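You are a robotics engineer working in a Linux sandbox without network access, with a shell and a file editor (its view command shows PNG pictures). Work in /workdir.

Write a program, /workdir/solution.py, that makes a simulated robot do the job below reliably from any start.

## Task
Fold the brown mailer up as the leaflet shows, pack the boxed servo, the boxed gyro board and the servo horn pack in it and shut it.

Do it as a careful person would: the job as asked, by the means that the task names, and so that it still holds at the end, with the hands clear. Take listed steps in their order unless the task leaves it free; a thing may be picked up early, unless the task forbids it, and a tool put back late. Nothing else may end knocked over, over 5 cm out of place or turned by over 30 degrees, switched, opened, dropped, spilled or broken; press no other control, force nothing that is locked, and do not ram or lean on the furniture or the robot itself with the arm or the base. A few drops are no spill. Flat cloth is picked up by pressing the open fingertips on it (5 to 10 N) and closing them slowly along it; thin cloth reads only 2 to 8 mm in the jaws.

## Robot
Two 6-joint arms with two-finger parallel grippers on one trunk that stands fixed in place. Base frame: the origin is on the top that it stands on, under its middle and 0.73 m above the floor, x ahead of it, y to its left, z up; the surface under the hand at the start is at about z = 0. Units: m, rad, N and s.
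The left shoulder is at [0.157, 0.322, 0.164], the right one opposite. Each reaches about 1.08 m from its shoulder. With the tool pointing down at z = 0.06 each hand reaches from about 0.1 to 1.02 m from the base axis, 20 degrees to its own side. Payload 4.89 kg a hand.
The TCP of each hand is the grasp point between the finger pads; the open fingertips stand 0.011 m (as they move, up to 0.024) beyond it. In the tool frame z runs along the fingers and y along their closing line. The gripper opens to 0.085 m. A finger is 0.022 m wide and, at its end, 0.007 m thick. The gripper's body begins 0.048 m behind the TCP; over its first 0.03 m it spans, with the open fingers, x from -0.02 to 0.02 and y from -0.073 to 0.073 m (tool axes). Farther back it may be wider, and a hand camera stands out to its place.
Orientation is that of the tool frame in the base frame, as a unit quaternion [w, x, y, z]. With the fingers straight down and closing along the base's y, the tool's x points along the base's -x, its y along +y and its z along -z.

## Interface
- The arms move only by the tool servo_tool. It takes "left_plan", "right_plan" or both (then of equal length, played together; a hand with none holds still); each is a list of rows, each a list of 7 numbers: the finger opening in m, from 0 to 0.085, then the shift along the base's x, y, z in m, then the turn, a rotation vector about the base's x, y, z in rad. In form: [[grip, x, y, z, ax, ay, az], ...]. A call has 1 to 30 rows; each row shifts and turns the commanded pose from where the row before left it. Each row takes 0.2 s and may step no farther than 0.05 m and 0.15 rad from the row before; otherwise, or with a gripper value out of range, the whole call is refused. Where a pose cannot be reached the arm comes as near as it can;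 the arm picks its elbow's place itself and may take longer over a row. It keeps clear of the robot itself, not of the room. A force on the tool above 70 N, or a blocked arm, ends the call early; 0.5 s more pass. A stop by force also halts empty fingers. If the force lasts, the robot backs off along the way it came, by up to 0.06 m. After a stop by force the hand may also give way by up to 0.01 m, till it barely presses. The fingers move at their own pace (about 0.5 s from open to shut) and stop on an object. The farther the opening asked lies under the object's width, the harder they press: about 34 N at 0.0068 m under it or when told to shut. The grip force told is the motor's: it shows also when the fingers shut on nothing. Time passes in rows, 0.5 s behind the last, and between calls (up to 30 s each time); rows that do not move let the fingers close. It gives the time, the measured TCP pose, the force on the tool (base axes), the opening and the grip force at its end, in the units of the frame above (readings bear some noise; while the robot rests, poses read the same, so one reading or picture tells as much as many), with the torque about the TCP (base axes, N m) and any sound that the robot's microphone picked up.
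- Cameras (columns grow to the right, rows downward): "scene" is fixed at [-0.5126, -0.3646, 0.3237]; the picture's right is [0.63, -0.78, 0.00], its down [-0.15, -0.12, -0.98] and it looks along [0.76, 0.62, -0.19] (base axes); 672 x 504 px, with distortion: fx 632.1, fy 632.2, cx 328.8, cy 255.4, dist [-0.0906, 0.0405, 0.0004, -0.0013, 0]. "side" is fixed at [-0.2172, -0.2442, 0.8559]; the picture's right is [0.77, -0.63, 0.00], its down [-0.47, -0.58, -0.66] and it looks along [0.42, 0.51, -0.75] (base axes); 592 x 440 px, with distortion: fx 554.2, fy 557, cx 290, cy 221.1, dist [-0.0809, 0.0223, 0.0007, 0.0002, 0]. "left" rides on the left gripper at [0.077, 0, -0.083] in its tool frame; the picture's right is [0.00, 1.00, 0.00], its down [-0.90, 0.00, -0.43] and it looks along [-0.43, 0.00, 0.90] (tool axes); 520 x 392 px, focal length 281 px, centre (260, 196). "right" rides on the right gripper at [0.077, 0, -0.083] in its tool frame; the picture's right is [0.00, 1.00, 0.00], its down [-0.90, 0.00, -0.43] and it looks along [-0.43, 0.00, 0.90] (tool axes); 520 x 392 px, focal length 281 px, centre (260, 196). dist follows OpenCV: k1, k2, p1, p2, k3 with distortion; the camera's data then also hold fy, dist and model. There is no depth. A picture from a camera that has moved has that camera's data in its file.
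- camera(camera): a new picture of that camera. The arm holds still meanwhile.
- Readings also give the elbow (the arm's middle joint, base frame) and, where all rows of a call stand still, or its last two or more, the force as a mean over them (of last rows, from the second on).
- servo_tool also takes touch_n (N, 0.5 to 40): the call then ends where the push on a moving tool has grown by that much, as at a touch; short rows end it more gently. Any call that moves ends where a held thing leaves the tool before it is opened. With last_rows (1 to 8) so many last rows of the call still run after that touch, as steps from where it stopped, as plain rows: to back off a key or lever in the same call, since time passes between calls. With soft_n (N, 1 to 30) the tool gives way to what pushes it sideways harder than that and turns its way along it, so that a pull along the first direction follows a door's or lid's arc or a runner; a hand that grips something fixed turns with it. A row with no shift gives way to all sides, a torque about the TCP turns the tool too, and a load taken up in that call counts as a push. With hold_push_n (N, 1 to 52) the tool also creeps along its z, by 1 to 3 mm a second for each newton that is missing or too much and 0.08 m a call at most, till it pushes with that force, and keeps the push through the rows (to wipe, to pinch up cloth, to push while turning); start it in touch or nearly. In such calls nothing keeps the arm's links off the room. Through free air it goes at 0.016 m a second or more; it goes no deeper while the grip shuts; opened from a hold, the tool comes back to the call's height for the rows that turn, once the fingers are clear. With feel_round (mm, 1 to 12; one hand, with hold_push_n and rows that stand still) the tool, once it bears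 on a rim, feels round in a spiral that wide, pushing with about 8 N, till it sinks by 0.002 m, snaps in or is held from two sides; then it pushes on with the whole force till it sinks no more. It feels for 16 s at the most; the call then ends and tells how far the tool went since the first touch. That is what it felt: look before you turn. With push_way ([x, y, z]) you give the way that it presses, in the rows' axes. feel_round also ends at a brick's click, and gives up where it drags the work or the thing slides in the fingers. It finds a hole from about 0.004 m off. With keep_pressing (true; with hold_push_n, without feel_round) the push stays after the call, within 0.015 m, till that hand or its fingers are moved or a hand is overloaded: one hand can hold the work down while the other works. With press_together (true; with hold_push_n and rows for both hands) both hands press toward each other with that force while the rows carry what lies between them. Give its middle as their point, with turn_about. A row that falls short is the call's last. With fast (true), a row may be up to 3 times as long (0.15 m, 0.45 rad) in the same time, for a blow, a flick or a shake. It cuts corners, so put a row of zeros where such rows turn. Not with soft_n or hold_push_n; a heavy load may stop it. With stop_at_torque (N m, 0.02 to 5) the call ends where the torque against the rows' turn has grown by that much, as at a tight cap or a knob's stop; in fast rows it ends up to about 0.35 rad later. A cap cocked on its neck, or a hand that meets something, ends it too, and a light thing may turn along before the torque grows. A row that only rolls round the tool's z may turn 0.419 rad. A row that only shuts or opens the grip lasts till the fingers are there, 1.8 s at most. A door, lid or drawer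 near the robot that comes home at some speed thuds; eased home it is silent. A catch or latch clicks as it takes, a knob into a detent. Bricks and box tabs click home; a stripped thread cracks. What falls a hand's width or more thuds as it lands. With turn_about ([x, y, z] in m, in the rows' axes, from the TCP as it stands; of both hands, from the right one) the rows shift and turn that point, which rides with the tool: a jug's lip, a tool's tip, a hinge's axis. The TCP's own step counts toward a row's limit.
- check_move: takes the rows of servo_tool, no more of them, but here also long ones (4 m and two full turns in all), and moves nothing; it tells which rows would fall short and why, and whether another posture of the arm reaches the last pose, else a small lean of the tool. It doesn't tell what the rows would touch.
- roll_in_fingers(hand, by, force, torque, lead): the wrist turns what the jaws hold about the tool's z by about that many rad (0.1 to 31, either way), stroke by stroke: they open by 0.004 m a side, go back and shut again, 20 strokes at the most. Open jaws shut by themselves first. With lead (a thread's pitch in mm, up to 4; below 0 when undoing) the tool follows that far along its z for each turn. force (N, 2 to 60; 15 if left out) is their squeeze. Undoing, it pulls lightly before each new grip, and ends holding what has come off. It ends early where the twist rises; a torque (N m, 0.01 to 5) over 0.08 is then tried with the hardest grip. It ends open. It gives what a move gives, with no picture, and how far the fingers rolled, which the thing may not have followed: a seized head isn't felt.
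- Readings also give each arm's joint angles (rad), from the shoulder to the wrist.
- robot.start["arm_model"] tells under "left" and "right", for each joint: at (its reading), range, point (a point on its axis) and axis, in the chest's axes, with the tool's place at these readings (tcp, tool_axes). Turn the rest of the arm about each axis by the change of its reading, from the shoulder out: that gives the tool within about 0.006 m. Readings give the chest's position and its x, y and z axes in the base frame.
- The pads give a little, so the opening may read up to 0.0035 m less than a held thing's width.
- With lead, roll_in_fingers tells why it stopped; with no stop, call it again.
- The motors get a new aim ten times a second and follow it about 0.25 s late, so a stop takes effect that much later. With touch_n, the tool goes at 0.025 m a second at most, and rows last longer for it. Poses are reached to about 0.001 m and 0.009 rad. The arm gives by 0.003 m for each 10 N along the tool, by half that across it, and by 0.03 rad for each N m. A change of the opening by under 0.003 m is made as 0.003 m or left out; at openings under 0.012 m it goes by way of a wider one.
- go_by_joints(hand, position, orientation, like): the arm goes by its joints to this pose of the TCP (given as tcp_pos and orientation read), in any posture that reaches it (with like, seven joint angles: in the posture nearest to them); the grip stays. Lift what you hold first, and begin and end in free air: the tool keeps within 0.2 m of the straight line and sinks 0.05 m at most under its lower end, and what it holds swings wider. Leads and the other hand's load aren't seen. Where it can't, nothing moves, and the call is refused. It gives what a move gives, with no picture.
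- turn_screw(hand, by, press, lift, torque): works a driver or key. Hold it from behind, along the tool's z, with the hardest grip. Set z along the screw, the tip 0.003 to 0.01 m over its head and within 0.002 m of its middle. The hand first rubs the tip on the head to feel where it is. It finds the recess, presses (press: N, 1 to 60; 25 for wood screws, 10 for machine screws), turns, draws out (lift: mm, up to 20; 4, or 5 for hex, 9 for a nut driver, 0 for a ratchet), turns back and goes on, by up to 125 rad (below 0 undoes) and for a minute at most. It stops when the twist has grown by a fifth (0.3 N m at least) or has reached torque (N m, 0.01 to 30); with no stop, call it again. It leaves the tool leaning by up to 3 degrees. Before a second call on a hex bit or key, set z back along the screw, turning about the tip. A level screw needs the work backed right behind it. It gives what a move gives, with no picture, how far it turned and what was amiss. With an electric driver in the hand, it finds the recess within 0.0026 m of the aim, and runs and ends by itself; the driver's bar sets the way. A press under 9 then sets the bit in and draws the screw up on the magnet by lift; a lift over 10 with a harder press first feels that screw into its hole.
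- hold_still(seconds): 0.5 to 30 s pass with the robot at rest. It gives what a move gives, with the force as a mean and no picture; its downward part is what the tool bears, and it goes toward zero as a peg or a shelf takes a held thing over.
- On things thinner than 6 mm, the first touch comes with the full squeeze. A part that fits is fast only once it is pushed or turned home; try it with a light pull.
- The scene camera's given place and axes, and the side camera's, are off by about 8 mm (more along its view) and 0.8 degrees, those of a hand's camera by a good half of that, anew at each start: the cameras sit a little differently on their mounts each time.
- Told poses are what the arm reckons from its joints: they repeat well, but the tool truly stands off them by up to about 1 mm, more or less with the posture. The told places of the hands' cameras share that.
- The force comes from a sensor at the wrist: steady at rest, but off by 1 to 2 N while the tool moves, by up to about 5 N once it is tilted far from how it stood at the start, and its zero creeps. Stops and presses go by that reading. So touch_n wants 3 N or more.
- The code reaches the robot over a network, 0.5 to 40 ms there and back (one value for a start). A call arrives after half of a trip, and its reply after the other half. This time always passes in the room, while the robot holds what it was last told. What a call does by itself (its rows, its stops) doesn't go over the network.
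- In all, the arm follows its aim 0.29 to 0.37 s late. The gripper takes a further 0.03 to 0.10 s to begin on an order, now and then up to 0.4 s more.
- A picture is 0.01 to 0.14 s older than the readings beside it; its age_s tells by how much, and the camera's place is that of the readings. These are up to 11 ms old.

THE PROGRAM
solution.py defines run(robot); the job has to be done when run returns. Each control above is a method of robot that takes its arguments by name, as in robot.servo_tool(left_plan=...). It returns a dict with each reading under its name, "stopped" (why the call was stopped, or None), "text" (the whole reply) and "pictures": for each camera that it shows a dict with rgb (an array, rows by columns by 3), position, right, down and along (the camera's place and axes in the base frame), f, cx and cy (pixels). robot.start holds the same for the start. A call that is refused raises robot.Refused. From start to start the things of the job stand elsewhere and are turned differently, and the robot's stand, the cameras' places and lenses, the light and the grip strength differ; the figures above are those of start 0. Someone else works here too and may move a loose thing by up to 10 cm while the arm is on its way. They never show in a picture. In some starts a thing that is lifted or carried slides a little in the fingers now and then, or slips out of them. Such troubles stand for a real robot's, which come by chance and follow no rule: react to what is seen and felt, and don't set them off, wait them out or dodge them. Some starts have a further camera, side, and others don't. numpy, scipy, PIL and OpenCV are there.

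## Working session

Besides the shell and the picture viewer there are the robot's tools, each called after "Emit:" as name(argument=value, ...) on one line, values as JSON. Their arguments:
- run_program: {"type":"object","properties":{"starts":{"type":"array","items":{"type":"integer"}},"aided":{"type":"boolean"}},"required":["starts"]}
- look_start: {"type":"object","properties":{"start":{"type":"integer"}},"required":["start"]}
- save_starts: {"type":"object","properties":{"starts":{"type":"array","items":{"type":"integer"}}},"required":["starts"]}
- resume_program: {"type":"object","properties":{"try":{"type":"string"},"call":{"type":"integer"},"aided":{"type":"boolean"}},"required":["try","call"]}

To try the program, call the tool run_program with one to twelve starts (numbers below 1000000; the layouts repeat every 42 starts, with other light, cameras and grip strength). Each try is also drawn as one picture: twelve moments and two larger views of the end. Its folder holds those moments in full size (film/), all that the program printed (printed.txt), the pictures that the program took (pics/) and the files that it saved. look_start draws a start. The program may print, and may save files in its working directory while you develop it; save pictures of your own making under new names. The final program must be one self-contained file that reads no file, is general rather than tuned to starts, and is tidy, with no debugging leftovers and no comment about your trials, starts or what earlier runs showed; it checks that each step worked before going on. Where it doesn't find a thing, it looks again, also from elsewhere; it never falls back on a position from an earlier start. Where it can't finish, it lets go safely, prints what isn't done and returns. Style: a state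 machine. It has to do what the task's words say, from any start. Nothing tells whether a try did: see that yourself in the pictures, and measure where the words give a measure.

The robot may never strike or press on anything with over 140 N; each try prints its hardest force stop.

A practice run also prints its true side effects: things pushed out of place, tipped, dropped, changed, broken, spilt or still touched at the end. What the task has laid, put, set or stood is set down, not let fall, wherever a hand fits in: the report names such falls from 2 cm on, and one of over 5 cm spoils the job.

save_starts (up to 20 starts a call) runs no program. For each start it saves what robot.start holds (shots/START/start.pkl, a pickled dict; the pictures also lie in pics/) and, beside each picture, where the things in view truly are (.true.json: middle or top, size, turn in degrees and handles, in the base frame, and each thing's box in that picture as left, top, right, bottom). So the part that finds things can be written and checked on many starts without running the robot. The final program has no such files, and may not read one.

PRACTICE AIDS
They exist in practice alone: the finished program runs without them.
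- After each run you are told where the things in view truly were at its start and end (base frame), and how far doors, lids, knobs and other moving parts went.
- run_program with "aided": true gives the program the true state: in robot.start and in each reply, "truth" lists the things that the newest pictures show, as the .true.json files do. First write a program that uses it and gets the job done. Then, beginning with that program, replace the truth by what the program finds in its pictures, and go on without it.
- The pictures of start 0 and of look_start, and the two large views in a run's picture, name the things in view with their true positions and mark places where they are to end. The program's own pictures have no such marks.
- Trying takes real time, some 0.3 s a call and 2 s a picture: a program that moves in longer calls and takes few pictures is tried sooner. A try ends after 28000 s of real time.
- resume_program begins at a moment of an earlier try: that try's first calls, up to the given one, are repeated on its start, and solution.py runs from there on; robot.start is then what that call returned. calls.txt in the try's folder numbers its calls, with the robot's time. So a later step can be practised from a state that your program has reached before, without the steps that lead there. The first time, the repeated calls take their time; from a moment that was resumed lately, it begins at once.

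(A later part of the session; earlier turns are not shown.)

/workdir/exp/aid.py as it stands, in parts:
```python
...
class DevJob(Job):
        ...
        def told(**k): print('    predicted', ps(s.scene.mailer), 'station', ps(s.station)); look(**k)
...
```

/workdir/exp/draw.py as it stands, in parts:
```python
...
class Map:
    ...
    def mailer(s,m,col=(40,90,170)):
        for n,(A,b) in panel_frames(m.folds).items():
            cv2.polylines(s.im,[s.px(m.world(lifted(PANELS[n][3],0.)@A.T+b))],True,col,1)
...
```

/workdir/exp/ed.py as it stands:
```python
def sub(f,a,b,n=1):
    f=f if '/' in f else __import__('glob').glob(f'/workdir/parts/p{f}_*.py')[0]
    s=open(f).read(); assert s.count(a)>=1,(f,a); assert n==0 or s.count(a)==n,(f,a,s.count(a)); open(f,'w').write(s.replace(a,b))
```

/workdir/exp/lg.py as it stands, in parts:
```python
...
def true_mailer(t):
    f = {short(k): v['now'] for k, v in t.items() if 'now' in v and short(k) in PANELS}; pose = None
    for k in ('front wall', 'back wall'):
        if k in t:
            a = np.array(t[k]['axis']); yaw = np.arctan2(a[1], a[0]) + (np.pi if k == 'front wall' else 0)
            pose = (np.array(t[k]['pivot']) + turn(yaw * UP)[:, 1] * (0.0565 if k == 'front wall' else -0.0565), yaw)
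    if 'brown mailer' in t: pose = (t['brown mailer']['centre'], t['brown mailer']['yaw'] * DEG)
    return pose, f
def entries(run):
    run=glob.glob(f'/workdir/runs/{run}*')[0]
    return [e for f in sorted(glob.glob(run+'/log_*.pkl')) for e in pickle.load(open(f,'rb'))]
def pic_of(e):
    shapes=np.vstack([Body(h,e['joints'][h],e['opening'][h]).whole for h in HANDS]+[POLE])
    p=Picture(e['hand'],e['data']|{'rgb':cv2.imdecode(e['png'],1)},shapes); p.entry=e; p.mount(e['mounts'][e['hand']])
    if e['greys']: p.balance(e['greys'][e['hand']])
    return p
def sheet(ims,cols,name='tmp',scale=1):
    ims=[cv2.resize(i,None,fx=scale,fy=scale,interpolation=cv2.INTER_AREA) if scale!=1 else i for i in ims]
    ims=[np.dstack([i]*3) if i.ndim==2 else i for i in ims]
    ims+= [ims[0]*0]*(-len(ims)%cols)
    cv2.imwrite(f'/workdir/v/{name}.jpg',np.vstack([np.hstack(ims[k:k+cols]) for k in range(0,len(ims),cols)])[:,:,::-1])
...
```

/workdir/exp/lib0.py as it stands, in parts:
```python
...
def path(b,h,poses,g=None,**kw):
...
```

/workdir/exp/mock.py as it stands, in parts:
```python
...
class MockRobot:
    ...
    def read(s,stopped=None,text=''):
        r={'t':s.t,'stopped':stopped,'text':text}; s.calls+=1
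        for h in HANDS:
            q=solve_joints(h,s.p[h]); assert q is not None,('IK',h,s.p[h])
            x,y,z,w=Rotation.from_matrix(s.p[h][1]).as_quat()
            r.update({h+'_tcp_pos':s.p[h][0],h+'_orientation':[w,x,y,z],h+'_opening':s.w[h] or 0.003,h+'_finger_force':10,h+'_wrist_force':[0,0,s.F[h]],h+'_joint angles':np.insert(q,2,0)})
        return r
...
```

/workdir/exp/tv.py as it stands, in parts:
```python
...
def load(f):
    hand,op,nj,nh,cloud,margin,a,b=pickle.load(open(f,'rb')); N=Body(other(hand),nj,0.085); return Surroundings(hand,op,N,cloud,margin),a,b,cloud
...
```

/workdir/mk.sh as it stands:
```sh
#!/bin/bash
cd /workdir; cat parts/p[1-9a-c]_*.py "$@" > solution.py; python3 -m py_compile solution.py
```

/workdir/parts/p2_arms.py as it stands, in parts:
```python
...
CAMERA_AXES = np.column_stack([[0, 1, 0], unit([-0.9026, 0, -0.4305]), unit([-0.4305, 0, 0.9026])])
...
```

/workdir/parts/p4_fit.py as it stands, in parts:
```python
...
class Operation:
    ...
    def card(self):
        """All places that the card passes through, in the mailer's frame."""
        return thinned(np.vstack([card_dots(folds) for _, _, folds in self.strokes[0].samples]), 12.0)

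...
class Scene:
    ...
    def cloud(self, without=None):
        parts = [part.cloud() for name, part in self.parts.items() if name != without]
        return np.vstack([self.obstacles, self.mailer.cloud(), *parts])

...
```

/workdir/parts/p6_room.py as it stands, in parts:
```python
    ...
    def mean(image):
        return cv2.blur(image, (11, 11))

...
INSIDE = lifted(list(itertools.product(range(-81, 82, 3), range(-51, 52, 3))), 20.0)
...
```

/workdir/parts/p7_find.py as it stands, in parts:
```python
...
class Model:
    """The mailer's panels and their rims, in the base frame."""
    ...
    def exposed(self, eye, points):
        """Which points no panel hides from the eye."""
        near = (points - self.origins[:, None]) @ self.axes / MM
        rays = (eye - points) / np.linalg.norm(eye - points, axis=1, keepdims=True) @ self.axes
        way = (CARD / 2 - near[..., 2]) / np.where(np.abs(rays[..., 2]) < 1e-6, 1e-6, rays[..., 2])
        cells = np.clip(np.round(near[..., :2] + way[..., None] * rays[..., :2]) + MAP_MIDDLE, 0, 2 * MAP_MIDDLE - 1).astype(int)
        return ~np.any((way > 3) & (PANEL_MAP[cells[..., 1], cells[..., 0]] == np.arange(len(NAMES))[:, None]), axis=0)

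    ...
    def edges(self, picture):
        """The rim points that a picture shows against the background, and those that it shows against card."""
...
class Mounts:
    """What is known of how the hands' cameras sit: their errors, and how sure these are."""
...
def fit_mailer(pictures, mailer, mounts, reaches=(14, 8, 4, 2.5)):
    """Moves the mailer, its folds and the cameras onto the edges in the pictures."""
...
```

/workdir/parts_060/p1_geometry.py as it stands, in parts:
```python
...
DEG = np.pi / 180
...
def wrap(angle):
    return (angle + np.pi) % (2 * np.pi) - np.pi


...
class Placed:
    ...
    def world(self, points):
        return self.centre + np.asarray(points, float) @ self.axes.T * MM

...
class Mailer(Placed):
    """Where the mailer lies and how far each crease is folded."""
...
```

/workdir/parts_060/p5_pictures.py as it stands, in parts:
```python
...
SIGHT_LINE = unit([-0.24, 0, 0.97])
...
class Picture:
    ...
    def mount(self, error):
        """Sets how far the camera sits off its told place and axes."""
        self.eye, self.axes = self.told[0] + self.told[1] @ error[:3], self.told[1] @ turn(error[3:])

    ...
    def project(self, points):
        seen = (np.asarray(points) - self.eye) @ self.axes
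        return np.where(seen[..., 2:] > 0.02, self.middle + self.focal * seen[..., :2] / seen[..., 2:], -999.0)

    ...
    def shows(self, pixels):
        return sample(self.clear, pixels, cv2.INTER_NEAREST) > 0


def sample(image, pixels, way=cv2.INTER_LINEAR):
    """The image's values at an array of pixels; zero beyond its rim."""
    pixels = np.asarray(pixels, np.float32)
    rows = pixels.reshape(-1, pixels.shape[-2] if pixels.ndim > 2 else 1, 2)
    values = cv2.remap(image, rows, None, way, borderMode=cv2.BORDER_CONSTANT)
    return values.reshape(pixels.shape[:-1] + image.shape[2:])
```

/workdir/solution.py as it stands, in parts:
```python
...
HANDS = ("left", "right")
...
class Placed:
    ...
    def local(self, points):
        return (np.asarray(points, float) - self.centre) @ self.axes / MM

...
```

```bash
cd /workdir && export OMP_NUM_THREADS=1; cat > /tmp/in2.py <<'E'
import sys; sys.path[:0]=['/workdir','/workdir/exp']
from lg import *
D=pickle.load(open('/tmp/inside.pkl','rb')); R={}; n='servo horn pack'; g=0; last=None; S={}
for run,e,ins in D:
    if n not in ins: continue
    key=(run,e['state'],e['belief'][2]['back'],tuple(e['belief'][0])); 
    p=pic_of(e); m=Mailer(*e['belief']); spots=m.world(INSIDE); px=p.project(spots); ok=p.shows(px)&Model(m).exposed(p.eye,spots)
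    st,hue=cv2.cartToPolar(p.warm,3*p.green,angleInDegrees=True)
    if ok.sum()>500:
        a,b=sample(st,px)[ok],sample(hue,px)[ok]
        if not ins[n]: S.setdefault(run,{}).setdefault('floor',[]).append((np.median(a),np.median(b),np.percentile(a,99)))
        else:
            k=(a>np.percentile(a,96))&(b<70); S.setdefault(run,{}).setdefault('horn',[]).append((np.median(a[k]),np.median(b[k]),0))
    for th in (0.95,1.1):
      for h0 in (25,28,30,33):
        c=cv2.medianBlur(st*((hue>h0)&(hue<66)&(p.shade.max(2)>np.log(20))),3)
        R.setdefault((th,h0,ins[n]),{}).setdefault(key,[]).append(9*((sample(c,px)>th)&ok).sum())
for k in sorted(R):
    v=sorted((max(a),r[0][9:]) for r,a in R[k].items()); print(k,len(v),*(f'{a}:{b}' for a,b in (v[:7] if k[2] else v[-6:])))
for r in S: print(r[9:],{k:np.round(np.nanmedian(v,0),2).tolist() for k,v in S[r].items()})
E
python3 /tmp/in2.py 2>/dev/null
```

```text
(0.95, 25, False) 44 9:90 18:122 18:88 18:92 27:92 45:107
(0.95, 25, True) 37 0:43 468:43 792:68 927:43 927:68 981:46 1044:72
(0.95, 28, False) 44 9:86 9:87 9:87 9:88 9:92 18:92
(0.95, 28, True) 37 0:43 441:43 792:68 801:46 873:43 918:68 1008:72
(0.95, 30, False) 44 9:125 9:86 9:87 9:87 9:88 9:92
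(0.95, 30, True) 37 0:43 387:43 666:46 792:68 846:43 882:46 891:68
(0.95, 33, False) 44 0:92 0:92 0:92 9:86 9:87 9:88
(0.95, 33, True) 37 0:43 306:43 540:46 603:46 657:46 729:68 747:43
(1.1, 25, False) 44 0:90 0:90 0:92 0:92 0:92 9:107
(1.1, 25, True) 37 0:43 234:43 684:68 756:68 765:72 783:43 846:43
(1.1, 28, False) 44 0:90 0:90 0:90 0:92 0:92 0:92
(1.1, 28, True) 37 0:43 234:43 675:68 720:43 738:72 747:68 783:46
(1.1, 30, False) 44 0:90 0:90 0:90 0:92 0:92 0:92
(1.1, 30, True) 37 0:43 225:43 648:46 675:68 711:43 720:72 747:68
(1.1, 33, False) 44 0:90 0:90 0:90 0:92 0:92 0:92
(1.1, 33, True) 37 0:43 207:43 513:46 522:46 549:46 612:68 639:72
43 {'floor': [0.009999999776482582, 111.18000030517578, 0.019999999552965164], 'horn': [1.35, 38.61, 0.0]}
46 {'floor': [0.10999999940395355, 239.41000366210938, 0.12999999523162842], 'horn': [1.66, 35.77, 0.0]}
47 {'floor': [0.6200000047683716, 14.520000457763672, 1.0199999809265137], 'horn': [1.98, 42.94, 0.0]}
53 {'floor': [0.6000000238418579, 15.9399995803833, 0.9200000166893005], 'horn': [1.96, 42.85, 0.0]}
68 {'floor': [0.5400000214576721, 14.130000114440918, 0.7400000095367432], 'horn': [1.48, 41.67, 0.0]}
72 {'floor': [0.6299999952316284, 17.8700008392334, 0.9100000262260437], 'horn': [1.48, 39.44, 0.0]}
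73 {'floor': [0.6000000238418579, 15.850000381469727, 0.7400000095367432], 'horn': [1.63, 41.53, 0.0]}
75 {'floor': [0.8100000023841858, 14.880000114440918, 1.0700000524520874], 'horn': [1.92, 42.36, 0.0]}
104 {'floor': [0.5799999833106995, 14.869999885559082, 0.9200000166893005], 'horn': [1.76, 41.61, 0.0]}
107 {'floor': [0.5699999928474426, 15.789999961853027, 0.8799999952316284], 'horn': [1.75, 42.37, 0.0]}
122 {'floor': [0.6200000047683716, 19.31999969482422, 0.9300000071525574], 'horn': [1.5, 40.92, 0.0]}
125 {'floor': [0.550000011920929, 13.800000190734863, 0.9800000190734863], 'horn': [1.96, 44.21, 0.0]}
85 {'floor': [0.6000000238418579, 20.360000610351562, 0.8500000238418579], 'horn': [1.76, 43.66, 0.0]}
86 {'floor': [0.5699999928474426, 17.799999237060547, 0.7799999713897705], 'horn': [1.54, 42.63, 0.0]}
87 {'floor': [0.6100000143051147, 16.610000610351562, 0.9399999976158142]}
88 {'floor': [0.6200000047683716, 19.059999465942383, 0.8500000238418579], 'horn': [1.8, 43.57, 0.0]}
90 {'floor': [0.6100000143051147, 18.860000610351562, 0.949999988079071], 'horn': [1.77, 42.89, 0.0]}
92 {'floor': [0.6700000166893005, 21.209999084472656, 0.9599999785423279], 'horn': [1.8, 43.82, 0.0]}
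```

```bash
cd /workdir && export OMP_NUM_THREADS=1; python3 - <<'E'
import sys; sys.path.insert(0,'exp')
from ed import sub
sub('1','''# Each part's size in mm, and its range of hues in degrees (warm is 0, green 90).
PARTS = {
    "servo horn pack": ((50, 36, 17), (33, 66)),
    "boxed gyro board": ((54, 38, 17), (70, 135)),
    "boxed servo": ((58, 42, 20), (150, 220)),
}''','''# Each part's size in mm, its range of hues in degrees (warm is 0, green 90), and the strength that tells it from card.
PARTS = {
    "servo horn pack": ((50, 36, 17), (33, 66), 0.95),
    "boxed gyro board": ((54, 38, 17), (70, 135), 0.25),
    "boxed servo": ((58, 42, 20), (150, 220), 0.25),
}''')
sub('6','pixels) > 0.25\n        areas','pixels) > PARTS[name][2]\n        areas')
E
grep -v "^    #\|^    fit\|^    push\|^    predicted" runs/063_start125/out.txt | cut -c1-150 | head -78; python3 - <<'E'
import pickle,glob,numpy as np
np.set_printoptions(suppress=True,precision=1,linewidth=150)
for f in sorted(glob.glob('/workdir/runs/063_start125/state_*.pkl'))[1::3]:
    d=pickle.load(open(f,'rb')); e,s=d['mounts']; print(f[-8:-4],e*1000,np.sqrt(np.diag(np.linalg.inv(s)))[:6]*1000)
E
```

```text
== #0 t=0 cpu=0 21:00:55 search
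    survey (0.081,0.166,275.0) err -0.2,2.5,0.0  
    table [-0.05 -0.92  0.66  0.53] obstacles 5684 [-0.14 -0.33  0.    0.75  0.41  0.27] {' pack': (1, 0), 'board': (2, 1), 'servo': (1, 0)}
== #40 t=79 cpu=25 21:04:39 place_blank
    parked board (0.360,-0.640,60.7) #52
  the boxed servo has slipped out
== #58 t=161 cpu=72 21:09:17 recover
    look 0.77/742 (0.081,0.166,275.0) err 1.5,5.1,0.1  
== #66 t=183 cpu=75 21:09:40 seek boxed servo
== #68 t=189 cpu=75 21:09:47 place_blank
  the boxed servo has slipped out
== #73 t=212 cpu=88 21:10:35 recover
    look 0.72/707 (0.081,0.166,275.0) err 0.9,4.7,0.2  
== #81 t=238 cpu=91 21:11:07 seek boxed servo
== #83 t=245 cpu=92 21:11:14 place_blank
    parked servo (0.480,-0.400,345.0) #94
    glance (0.081,0.166,275.0) err 0.9,4.7,0.2  
    look 0.94/215 (0.072,0.187,296.0) err 2.5,3.6,0.1  
== #104 t=319 cpu=111 21:12:59 place_blank
    glance (0.072,0.187,296.0) err 2.5,3.6,0.1  
    look 0.84/229 (0.113,0.213,316.0) err 4.5,2.2,0.4  
== #113 t=362 cpu=132 21:14:19 place_blank
    glance (0.113,0.213,316.0) err 4.5,2.2,0.4  
    poor fit 0.15/205 of 1 pictures
    look 0.88/204 (0.089,0.183,323.0) err 4.8,1.7,0.3  
== #126 t=420 cpu=150 21:15:49 place_blank
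    glance (0.089,0.183,323.0) err 4.8,1.7,0.3  
    look 0.85/233 (0.123,0.216,344.0) err 5.5,-0.4,0.1  
== #135 t=452 cpu=162 21:16:35 place_blank
    glance (0.123,0.216,344.0) err 5.5,-0.4,0.1  
    poor fit 0.11/234 of 1 pictures
    look 0.86/226 (0.123,0.216,344.0) err 4.9,0.3,0.0  
== #144 t=484 cpu=172 21:17:13 place_blank
    glance (0.123,0.216,344.0) err 4.9,0.3,0.0  
    poor fit 0.07/235 of 1 pictures
    look 0.87/231 (0.162,0.214,353.0) err 5.5,-0.3,0.7  
== #154 t=519 cpu=185 21:18:00 place_blank
    glance (0.162,0.214,353.0) err 5.5,-0.3,0.7  
    look 0.83/232 (0.106,0.144,3.0) err 5.6,-2.8,0.2  
== #167 t=576 cpu=204 21:19:26 place_blank
    glance (0.106,0.144,3.0) err 5.6,-2.8,0.2  
    look 0.94/195 (0.180,0.138,4.0) err 0.3,-1.2,-0.3  
== #178 t=622 cpu=224 21:20:20 place_blank
    look 0.95/198 (0.199,0.111,17.0) err -2.0,-1.4,0.2  
== #187 t=650 cpu=232 21:21:01 place_blank
    glance (0.199,0.111,17.0) err -2.0,-1.4,0.2  
    look 0.98/238 (0.178,0.012,23.0) err 4.4,-3.5,0.0  
== #198 t=688 cpu=247 21:21:48 raise_front
    glance (0.178,0.012,23.0) err 4.4,-3.5,0.0  
    look 0.73/696 (0.178,0.011,23.0) err 3.5,-2.0,-0.0  LFE=-2(-8) RFE=-2(-8)
== #222 t=773 cpu=251 21:23:12 raise_back
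    glance (0.178,0.011,23.0) err 3.5,-2.0,-0.0  
    carried to (0.240,-0.080,345.0) #230
    glance (0.236,-0.078,346.0) err 4.4,-1.0,-1.0  
    poor fit 0.64/634 of 3 pictures
    poor fit 0.64/633 of 3 pictures
    look 0.64/633 (0.236,-0.085,348.0) err 3.1,0.5,-0.0  back=44(44) LFE=-2(-7) RFE=-2(-6)
== #255 t=885 cpu=274 21:26:01 raise_back
    poor fit 0.64/561 of 3 pictures
    poor fit 0.64/561 of 3 pictures
    look 0.64/561 (0.236,-0.085,348.0) err 3.5,0.3,0.3  back=70(71)
== #271 t=956 cpu=290 21:28:15 press_back
    look 0.73/525 (0.237,-0.085,348.0) err 4.1,1.5,0.4  back=89(90)
== #285 t=1018 cpu=297 21:30:08 fold_ear right back
    glance (0.238,-0.084,349.0) err 3.3,0.3,-0.6  
    carried to (0.240,-0.080,330.0) #295
    glance (0.237,-0.078,330.0) err 3.6,-0.2,0.0  
    look 0.92/556 (0.236,-0.077,330.0) err 2.8,0.9,0.2  back=78(77)
== #313 t=1104 cpu=307 21:32:59 fold_ear right back
    glance (0.236,-0.077,330.0) err 2.8,0.9,0.2  
    look 0.95/487 (0.236,-0.075,331.0) err 2.6,-0.1,-0.3  back=77(76)
== #333 t=1158 cpu=311 21:34:46 fold_ear right front
    look 0.92/575 (0.236,-0.075,331.0) err 2.6,0.1,-0.5  back=78(78)
== #346 t=1203 cpu=314 21:36:19 fold_ear left back
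    carried to (0.360,-0.120,330.0) #357
  there is no free way for the right hand
== #366 t=1268 cpu=336 21:38:14 recover
    look 0.82/871 (0.359,-0.118,330.0) err 2.4,0.9,0.1  back=78(78)
0040 [ 1.2  1.6 -6.3  2.4  6.9 -9.2  1.6 -1.2  5.4  3.9  0.7  1.1] [1.7 2.  1.3 3.4 2.3 2. ]
0068 [  3.3   4.4  -3.7   6.8   5.1 -11.1   1.9  -1.1   5.5   3.8   0.7   2.1] [0.9 1.2 0.7 2.3 1.6 1.8]
0083 [  3.3   4.7  -3.5   6.8   5.2 -11.5   2.   -1.    5.6   3.7   0.8   2.3] [0.8 1.  0.5 2.1 1.5 1.8]
0126 [  3.2   4.7  -3.2   6.9   5.4 -11.6   2.   -1.    5.6   3.7   0.8   2.3] [0.8 1.  0.5 2.  1.4 1.8]
0154 [  3.1   4.6  -2.8   6.8   5.7 -11.7   2.   -1.    5.7   3.8   0.8   2.4] [0.8 1.  0.4 1.9 1.4 1.7]
0187 [  3.1   4.6  -2.7   6.9   5.6 -11.8   2.3  -1.1   5.9   3.5   0.5   2.2] [0.8 1.  0.4 1.9 1.4 1.7]
0255 [  3.1   4.8  -2.6   7.2   5.6 -11.5   2.6  -1.8   5.5   2.6  -0.    2.2] [0.8 0.9 0.4 1.9 1.4 1.6]
0313 [  3.1   4.8  -2.6   7.2   5.6 -11.5   2.2  -1.9   5.7   2.6   0.4   2.3] [0.7 0.9 0.4 1.8 1.3 1.6]
0366 [  3.1   4.9  -2.6   7.2   5.6 -11.6   1.5  -2.3   5.8   2.2   1.    2.7] [0.7 0.9 0.4 1.8 1.3 1.6]
0418 [  3.1   4.9  -2.3   6.6   5.6 -11.6   1.4  -2.3   5.9   2.    1.2   2.6] [0.7 0.8 0.3 1.6 1.3 1.4]
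0476 [  3.1   4.9  -2.3   6.6   5.6 -11.5   1.9  -2.7   5.4   1.4   0.2   2.3] [0.7 0.8 0.3 1.6 1.3 1.4]
0557 [  3.5   4.7  -2.4   6.4   5.  -11.7   1.8  -2.6   5.4   1.6   0.3   2.5] [0.6 0.7 0.3 1.5 1.2 1.4]
0636 [  3.4   4.5  -2.4   5.9   5.2 -11.8   1.5  -2.9   5.3   1.1   0.8   2.8] [0.6 0.7 0.3 1.4 1.2 1.3]
0708 [  3.5   4.4  -2.5   5.8   5.1 -11.7   1.5  -2.7   5.3   1.3   0.8   2.8] [0.6 0.7 0.3 1.4 1.1 1.3]
```

```bash
cd /workdir && export OMP_NUM_THREADS=1; ./mk.sh; sed -n 88,160p parts/p7_find.py; cat > /tmp/mt.py <<'E'
import sys; sys.path[:0]=['/workdir','/workdir/exp']
from lg import *
import solution as S
np.set_printoptions(precision=1,linewidth=160)
E=entries(sys.argv[1]); E=[e for e in E if e['tag'] in('look','survey') and e['n']<int(sys.argv[2])]
greys=E[-1]['greys']
groups={}
for e in E: e['greys']=greys; groups.setdefault((e['state'],e['belief'] and tuple(e['belief'][0])),[]).append(e)
for k,g in groups.items():
    t={}
    for e in g: t.update(e['truth'])
    pose,f=true_mailer(t); m=Mailer(*pose,f); P=[pic_of(e) for e in g]
    o=[]
    for start in (Mounts(),Mounts(np.concatenate([g[-1]['mounts'][h] for h in HANDS]))):
        F=fit_mailer(P,m,start); d=m.local(F.mailer.centre); o.append(f'{F.agreement:.2f} {d[0]:.1f},{d[1]:.1f} {F.mounts.errors*1000}')
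    print(g[0]['n'],''.join(e['hand'][0] for e in g),*o,sep='\n   ')
E
python3 /tmp/mt.py 063_start125 105
```

```text
            if pixels.min() > -998:
                cv2.fillConvexPoly(mask, cv2.convexHull(np.int32(pixels * 16)), 1, shift=4)
        return mask

    def edges(self, picture):
        """The rim points that a picture shows against the background, and those that it shows against card."""
        outer, middle, inner = (picture.project(self.rim(depth)) for depth in (0.0, CARD / 2, CARD))
        along = picture.project(self.rim(CARD / 2) + self.ways * MM) - middle
        length = np.linalg.norm(along, axis=1)
        normals = along[:, ::-1] * [1, -1] / np.maximum(length, 1e-6)[:, None]
        rays = self.rim(CARD / 2) - picture.eye
        facing = np.abs((rays * self.axes[RIM_OWNERS, :, 2]).sum(1)) > 0.14 * np.linalg.norm(rays, axis=1)
        usable = facing & (length > 0.4 * np.median(length)) & picture.shows(middle + 6 * normals) & picture.shows(middle - 6 * normals)
        covered, found = self.silhouette(picture), []
        for outward in (normals, -normals):
            deep = ((inner - outer) * outward).sum(1) > 0
            pixels = np.where(deep[:, None], inner, outer)
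            probes = pixels[:, None] + outward[:, None] * np.array([2, 4, 7])[:, None]
            free = usable & np.all(sample(covered, probes, cv2.INTER_NEAREST) == 0, axis=1)
            found.append((np.flatnonzero(free), CARD * deep[free], pixels[free], outward[free]))
        outline = Edges(*(np.concatenate(column) for column in zip(*found)))
        bent = np.abs([self.mailer.folds[name] for name in NAMES])[RIM_CREASES] > 25
        usable &= ((RIM_CREASES == 0) | (bent & (RIM_CREASES == RIM_OWNERS))) & self.exposed(picture.eye, self.rim(CARD / 2))
        usable[outline.numbers] = False
        return outline, Edges(np.flatnonzero(usable), np.full(usable.sum(), CARD / 2), middle[usable], normals[usable])


def profiles(image, edges, reach):
    """The image across each edge in steps of half a pixel, evened out along the edge."""
    across = edges.pixels[:, None] + edges.normals[:, None] * np.arange(-reach, reach + 0.1, 0.5)[:, None]
    along = edges.normals[:, None, ::-1] * [1, -1]
    return sum(sample(image, across + way * along) for way in (-1.5, 0, 1.5)) / 3


def outline_strength(picture, edges, reach):
    """How clearly the card's colour ends at each step across the edges; about 1 at a clear one."""
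    card = profiles(picture.card, edges, reach + 2)
    return (card[:, :-8] + card[:, 2:-6] - card[:, 6:-2] - card[:, 8:]) / 1.2 * (card[:, :-8] > 0.4)


def inner_strength(picture, edges, reach):
    """How clearly a step in the shade or a dark line runs at each step across the edges; about 1 at a clear one."""
    grey = profiles(picture.grey, edges, reach + 2.5)
    step, line = grey[:, 2:-8] - grey[:, 8:-2], np.maximum(grey[:, :-10] + grey[:, 10:] - 2 * grey[:, 5:-5], 0)
    return np.hypot(step, 0.7 * line) / 0.2


def match(strength, edges, reach):
    """The edges that were found within reach, at the pixels where they are."""
    offsets = np.arange(-reach - 1, reach + 1.1, 0.5)
    best = (strength * (1 - 0.3 * (offsets / reach) ** 2))[:, 2:-2].argmax(1) + 2
    window = best[:, None] + np.arange(-2, 3)
    near = np.take_along_axis(strength, window, 1)
    weights = np.maximum(near - 0.5 * near[:, 2:3], 1e-5)
    shifts = (weights * offsets[window]).sum(1) / weights.sum(1)
    found = edges._replace(pixels=edges.pixels + edges.normals * shifts[:, None])
    return Edges(*(column[near[:, 2] > 0.45] for column in found))


# How to find each kind of edge, and how much one point of it counts.
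EDGE_KINDS = ((outline_strength, 0.08), (inner_strength, 0.02))
PLACE_SPREAD = (0.01, 0.01, 0.06)
Finding = namedtuple("Finding", "mailer agreement count mounts")


class Mounts:
    """What is known of how the hands' cameras sit: their errors, and how sure these are."""

    def __init__(self, errors=None, sureness=None):
        self.errors = np.zeros(12) if errors is None else errors
        self.sureness = np.diag(np.tile(MOUNT_SPREAD, 2) ** -2.0) if sureness is None else sureness

    def fix(self, pictures):
6
   rrrrrrrrllllllll
   0.89 -0.1,2.1 [ 1.8  0.2 -8.7 -1.1  5.4 -9.4  1.9 -1.3  5.2  4.   0.5  0.1]
   0.89 -0.1,2.1 [ 1.8  0.2 -8.7 -1.1  5.4 -9.4  1.9 -1.3  5.2  4.   0.5  0.1]
61
   lll
   0.88 0.8,4.6 [ 2.6  0.4 -2.9 -4.5  4.7  1.2  0.   0.   0.   0.   0.   0. ]
   0.88 1.5,4.8 [ 2.   1.3 -3.4 -2.6  8.3 -8.1  1.6 -1.2  5.4  3.9  0.7  1.1]
76
   lll
   0.84 -0.5,4.9 [ 1.6  0.4 -2.4 -5.4  4.4  1.   0.   0.   0.   0.   0.   0. ]
   0.82 0.2,4.9 [ 2.   3.5 -2.6  1.2  6.3 -9.5  1.9 -1.1  5.5  3.8  0.7  2.1]
104
   l
   0.95 3.1,-0.5 [ 0.2 -0.1 -2.3  1.2  0.6  0.   0.   0.   0.   0.   0.   0. ]
   0.94 2.2,3.3 [  3.2   4.3  -2.4   7.    5.1 -11.5   2.   -1.    5.6   3.7   0.8   2.3]
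```

```bash
cd /workdir && export OMP_NUM_THREADS=1; cat > /tmp/ov.py <<'E'
import sys; sys.path[:0]=['/workdir','/workdir/exp']
from lg import *
E=entries(sys.argv[1]); ns=[int(a) for a in sys.argv[2:]]; ims=[]
for e in E:
    if e['n'] in ns:
        t={}
        for x in E:
            if abs(x['n']-e['n'])<8 and x['state']==e['state']: t.update(x['truth'])
        e['greys']=E[-1]['greys']; p=pic_of(e); p.mount(np.zeros(6)); pose,f=true_mailer(t); m=Mailer(*pose,f)
        im=cv2.resize(p.rgb,None,fx=1.5,fy=1.5,interpolation=cv2.INTER_CUBIC)
        for q in Model(m).edges(p)[0].pixels: cv2.circle(im,tuple(np.int32((q+0.5)*1.5)),1,(255,0,0),-1)
        ims+=[im,cv2.resize(np.uint8(np.clip(p.card*150,0,255)),None,fx=1.5,fy=1.5)]
sheet(ims,2)
E
python3 exp/lg.py 063_start125 58 66; python3 exp/lg.py 063_start125 240 256; python3 /tmp/ov.py 063_start125 61 64 66
```

```text
61 ('recover',) look (0.081,0.166,275.0) lid=-0
64 ('recover',) look (0.081,0.166,275.0) lid=-0
66 ('recover',) look (0.081,0.166,275.0) lid=-0
249 ('raise_back',) look (0.236,-0.085,348.0) back=44 front=83 lid=1
252 ('raise_back',) look (0.236,-0.085,348.0) back=44 front=83 lid=1
255 ('raise_back',) look (0.236,-0.085,348.0) back=44 front=83 lid=1
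```

View /workdir/v/tmp.jpg

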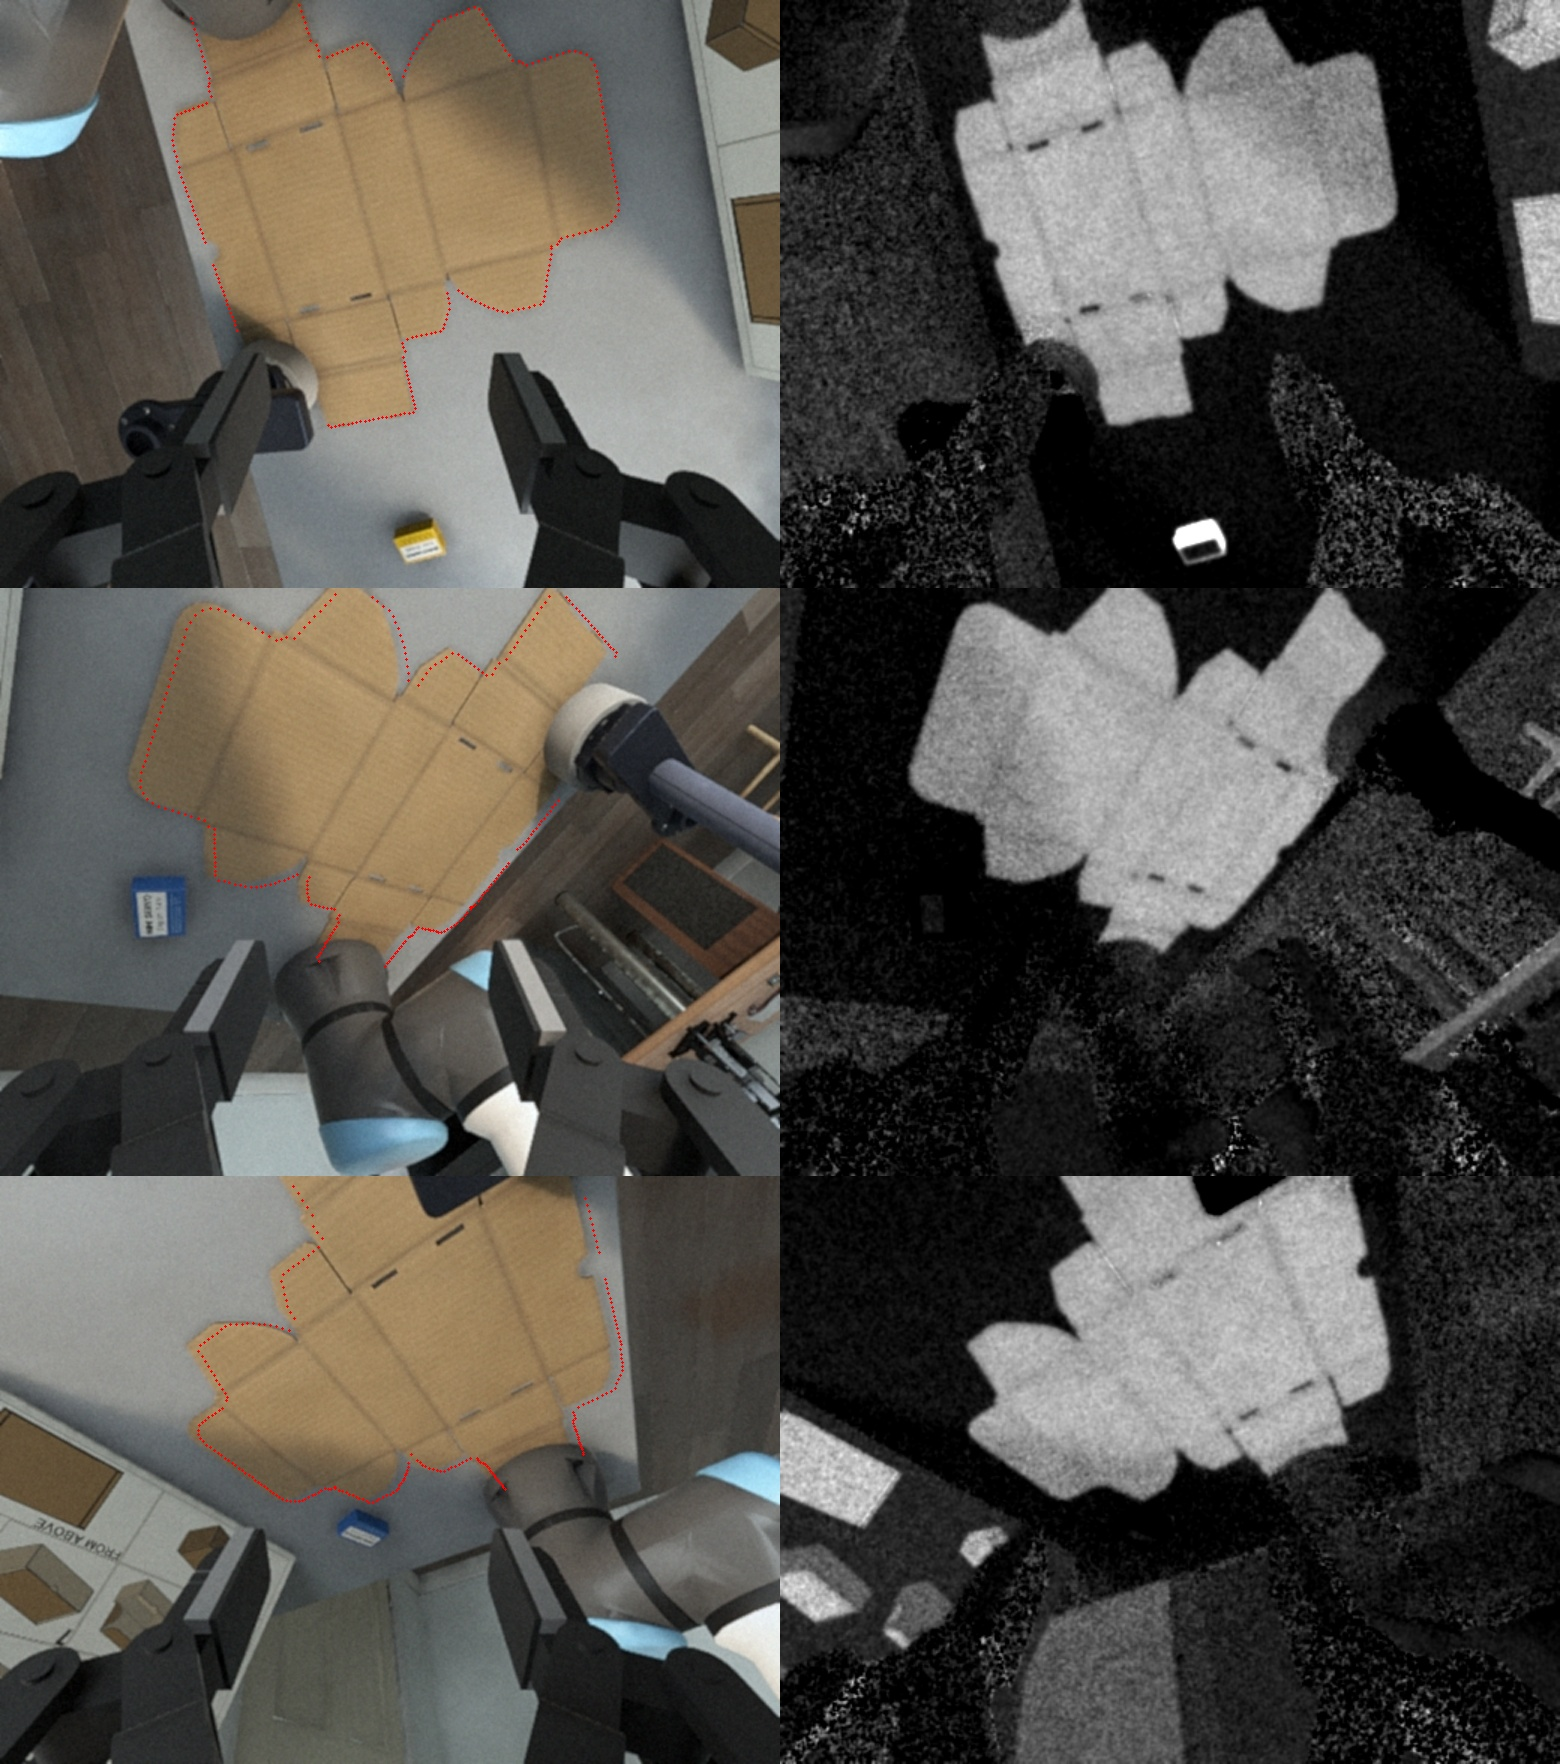

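```bash
cd /workdir && export OMP_NUM_THREADS=1; python3 - <<'E'
import sys; sys.path[:0]=['/workdir','/workdir/exp']
from lg import *
import re,os
for d in sorted(glob.glob('runs/06[03]_*')):
    E=[e for f in sorted(glob.glob(d+'/log_*.pkl'))[:4] for e in pickle.load(open(f,'rb'))]
    ages={h:[e['data'].get('age_s') for e in E if e['hand']==h] for h in HANDS}
    L=re.findall(r'look (\d\.\d+)/\d+ \S+ err (\S+),(\S+),',open(d+'/out.txt').read()); L=np.array(L,float).reshape(-1,3)
    print(d[5:],{h[0]:(min(a),max(a)) for h,a in ages.items()},len(L) and (np.round(np.mean(L[:,0]),2),np.round(np.sqrt(np.mean(L[:,1]**2+L[:,2]**2)),1)))
print(E[0]['data'].keys())
E
sed -n 58,68p runs/063_start125/calls.txt
```

```text
060_start43 {'l': (0.023, 0.054), 'r': (0.023, 0.051)} (0.69, 184.0)
060_start45 {'l': (0.02, 0.045), 'r': (0.023, 0.049)} (0.92, 1.7)
060_start46 {'l': (0.093, 0.12), 'r': (0.089, 0.115)} (0.68, 316.3)
060_start47 {'l': (0.016, 0.046), 'r': (0.017, 0.044)} (0.91, 1.3)
060_start53 {'l': (0.03, 0.052), 'r': (0.024, 0.056)} (0.91, 1.7)
060_start65 {'l': (0.02, 0.047), 'r': (0.018, 0.048)} (0.62, 147.5)
060_start68 {'l': (0.024, 0.055), 'r': (0.023, 0.049)} (0.94, 1.0)
060_start72 {'l': (0.023, 0.056), 'r': (0.022, 0.046)} (0.91, 1.2)
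060_start73 {'l': (0.017, 0.048), 'r': (0.018, 0.049)} (0.92, 1.5)
060_start75 {'l': (0.017, 0.05), 'r': (0.019, 0.047)} (0.92, 1.2)
060_start80 {'l': (0.018, 0.047), 'r': (0.016, 0.038)} (0.92, 1.7)
060_start83 {'l': (0.016, 0.045), 'r': (0.017, 0.045)} (0.91, 0.8)
063_start104 {'l': (0.02, 0.049), 'r': (0.022, 0.049)} (0.89, 1.3)
063_start107 {'l': (0.015, 0.043), 'r': (0.018, 0.043)} (0.95, 0.9)
063_start122 {'l': (0.027, 0.05), 'r': (0.027, 0.05)} (0.95, 1.7)
063_start125 {'l': (0.019, 0.051), 'r': (0.019, 0.045)} (0.86, 3.6)
063_start85 {'l': (0.018, 0.049), 'r': (0.021, 0.053)} (0.93, 1.5)
063_start86 {'l': (0.023, 0.053), 'r': (0.024, 0.052)} (0.96, 0.9)
063_start87 {'l': (0.02, 0.046), 'r': (0.015, 0.044)} (0.94, 1.0)
063_start88 {'l': (0.088, 0.118), 'r': (0.09, 0.116)} (0.93, 1.1)
063_start90 {'l': (0.109, 0.139), 'r': (0.111, 0.141)} (0.93, 1.7)
063_start91 {'l': (0.095, 0.124), 'r': (0.09, 0.121)} (0.96, 2.0)
063_start92 {'l': (0.017, 0.049), 'r': (0.025, 0.05)} (0.94, 1.2)
063_start99 {'l': (0.021, 0.053), 'r': (0.024, 0.055)} (0.91, 1.1)
dict_keys(['position', 'right', 'down', 'along', 'f', 'cx', 'cy', 'age_s'])
58 161.2 s servo_tool
59 162.1 s servo_tool
60 167.5 s servo_tool
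61 167.6 s camera
62 174.8 s servo_tool
63 177.7 s servo_tool
64 177.7 s camera
65 182.7 s servo_tool
66 182.7 s camera
67 189.1 s servo_tool
68 189.1 s camera
```

```bash
cd /workdir && export OMP_NUM_THREADS=1; cat > /tmp/mt2.py <<'E'
import sys; sys.path[:0]=['/workdir','/workdir/exp']
from lg import *
np.set_printoptions(precision=1,linewidth=160)
E=entries(sys.argv[1]); greys=E[-1]['greys']; k=0
for e in E:
    if e['n']>int(sys.argv[2]) or e['hand']!='left': continue
    t={}
    for x in E:
        if abs(x['n']-e['n'])<8 and x['state']==e['state'] and x['tag']==e['tag']: t.update(x['truth'])
    e['greys']=greys; pose,f=true_mailer(t)
    if pose is None or e['tag'] not in('look','survey','glance'): continue
    m=Mailer(*pose,f); p=pic_of(e)
    F=fit_mailer([p],m,Mounts(None,np.eye(12)*1e12)); d=F.mailer.centre-m.centre
    if F.count<60: continue
    off=''
    if e['tag']=='look':
        c=Mailer(*e['belief']).cloud()[::8]; R=p.told[1]@CAMERA_AXES.T; off=(p.told[0]+0.42*R@SIGHT_LINE-(c.min(0)+c.max(0))/2)*1000
    print(e['n'],e['tag'],f'{F.agreement:.2f}/{F.count}','world',d[:2]*1000,'cam',(d@p.told[1])[:2]*1000,f'yaw {wrap(F.mailer.yaw-m.yaw)/DEG:.1f}','right',p.told[1][:2,0],'q',e['joints']['left'],off)
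E
python3 /tmp/mt2.py 063_start125 230
```

```text
25 survey 1.00/115 world [-5.7 -2.3] cam [-0.1 -6. ] yaw -0.7 right [-0.4  0.9] q [-1.8 -0.8  1.9  0.9  2.2 -1.4] 
27 survey 1.00/114 world [-5.9 -3.4] cam [-1.  -6.6] yaw -0.6 right [-0.4  0.9] q [-2.  -0.7  1.9  1.1  2.2 -1.6] 
30 survey 0.96/99 world [0.4 3.2] cam [2.2 2.3] yaw -0.8 right [-0.6  0.8] q [-0.7 -0.2  1.4  0.8  1.7  0. ] 
32 survey 0.97/87 world [-0.6  2.3] cam [2.1 1.1] yaw -0.4 right [-0.6  0.8] q [-0.9 -0.2  1.4  0.8  1.7 -0.1] 
34 survey 0.75/191 world [ 7.6 10.2] cam [-11.6   5.1] yaw -0.1 right [-0.9 -0.5] q [-0.7 -0.3  1.5  1.1  1.2  1.4] 
36 survey 0.73/174 world [ 5.6 10.8] cam [-10.2   6.6] yaw -0.0 right [-0.9 -0.5] q [-0.8 -0.3  1.5  1.   1.2  1.3] 
38 survey 0.95/216 world [ 2.4 -3.4] cam [-2.3  3.4] yaw -0.6 right [0.3 0.9] q [0.5 0.1 1.1 0.8 1.5 0.1] 
40 survey 0.95/237 world [ 2.  -2.8] cam [-1.9  2.9] yaw -0.7 right [0.3 0.9] q [ 0.4 -0.1  1.3  0.8  1.5  0.1] 
61 look 0.97/255 world [-0.   1.8] cam [-0.4 -1.7] yaw -0.7 right [ 1.  -0.2] q [ 0.8 -0.3  1.8  1.3  1.7 -1. ] [-0.7 -0.4  0.2]
64 look 0.56/252 world [8.  2.4] cam [-7.3 -0.5] yaw -0.5 right [-0.7 -0.6] q [ 0.3 -0.1  1.8  1.2  1.4  2.5] [ 0.4 -0.9 -0.2]
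66 look 0.83/231 world [ 7.6 -5.7] cam [-9.3 -0.5] yaw -0.7 right [-0.9  0.5] q [ 1.2 -0.1  1.7  1.4  1.8  2.3] [1.3 0.2 1. ]
76 look 0.88/217 world [ 2.2 -2.9] cam [-2.9  2.2] yaw -0.7 right [-0.  1.] q [ 0.3 -0.3  1.8  1.2  1.4  0.3] [1.  0.2 0.1]
78 look 0.58/253 world [7.9 2.7] cam [-7.4 -0.3] yaw -0.5 right [-0.7 -0.6] q [ 0.3 -0.1  1.8  1.3  1.4  2.5] [ 1.2  0.8 -0.5]
81 look 0.92/224 world [ 8.  -2.2] cam [-6.1 -5.6] yaw -0.6 right [-0.9 -0.3] q [ 1.4 -0.1  1.8  1.4  1.9 -2.8] [-0.6 -1.6 -0.5]
97 glance 0.80/87 world [-1.1  1.2] cam [-1.  -1.1] yaw -0.0 right [1.  0.1] q [ 0.5  0.   2.2  2.3  1.6 -0.9] 
104 look 0.94/213 world [ 1.3 -3.9] cam [-3.2  2.5] yaw -0.6 right [0.3 0.9] q [ 0.4 -0.3  1.8  1.2  1.5  0.1] [ 0.9 -0.3  0.3]
113 look 0.88/226 world [ 2.  -3.8] cam [-2.9  3.1] yaw -0.6 right [0.3 0.9] q [ 0.7 -0.4  1.9  1.2  1.6  0.4] [ 1.  -2.  -0.1]
126 look 0.86/204 world [ 1.4 -4.4] cam [-3.7  2.8] yaw -0.4 right [0.3 0.9] q [ 0.8 -0.4  1.9  1.2  1.6  0.4] [ 2.  -1.   0.2]
128 glance 0.87/71 world [3.1 2.3] cam [ 1.1 -3.3] yaw -0.7 right [ 0.8 -0.6] q [ 0.9 -0.   2.3  2.3  1.6 -1.3] 
135 look 0.91/229 world [-1.3 -0.9] cam [-1.5  0.7] yaw -0.7 right [1.  0.2] q [ 0.9 -0.4  1.9  1.2  1.8 -0.4] [-0.5 -0.7 -0.1]
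137 glance 0.39/145 world [2.4 3.2] cam [-3.7 -0.9] yaw -0.0 right [-0.3 -1. ] q [ 1.1 -0.5  2.6  1.8  1.3 -2.4] 
144 look 0.92/222 world [-0.6  0.3] cam [-0.6 -0.4] yaw -0.7 right [1.  0.2] q [ 0.8 -0.3  1.9  1.2  1.8 -0.5] [ 1.4 -0.7  0.7]
147 glance 0.39/145 world [2.6 2.8] cam [-3.4 -1.1] yaw 0.0 right [-0.3 -1. ] q [ 1.1 -0.5  2.6  1.8  1.3 -2.4] 
154 look 0.94/229 world [-0.3 -0.2] cam [-0.3  0.1] yaw -0.0 right [1.  0.2] q [ 0.8 -0.3  1.9  1.2  1.8 -0.5] [1.3 0.9 1.7]
167 look 0.92/230 world [0.8 1. ] cam [ 0.2 -1.3] yaw -0.4 right [ 0.9 -0.5] q [ 1.3 -0.3  1.9  1.3  1.8 -0.8] [-0.1 -0.4  0.1]
198 look 1.00/238 world [3.3 2.9] cam [-1.6 -3.8] yaw -0.8 right [ 0.3 -0.9] q [ 1.  -0.3  1.9  1.5  1.7 -1.8] [ 0.4 -0.  -0.1]
200 glance 0.95/74 world [-1.5  2.1] cam [-2.1 -0.9] yaw -0.6 right [ 0.9 -0.4] q [ 1.2 -0.2  2.5  2.6  1.8 -0.8] 
217 look 0.99/237 world [3.1 2.7] cam [-1.4 -3.7] yaw -0.7 right [ 0.3 -0.9] q [ 1.2 -0.4  1.9  1.5  1.8 -1.6] [ 1.2 -0.8  0.1]
219 look 0.87/219 world [0.3 6.1] cam [-3.1 -3.9] yaw -0.5 right [ 0.8 -0.5] q [ 0.1 -0.4  1.9  1.2  1.3 -2. ] [ 1.1 -1.   0.9]
```

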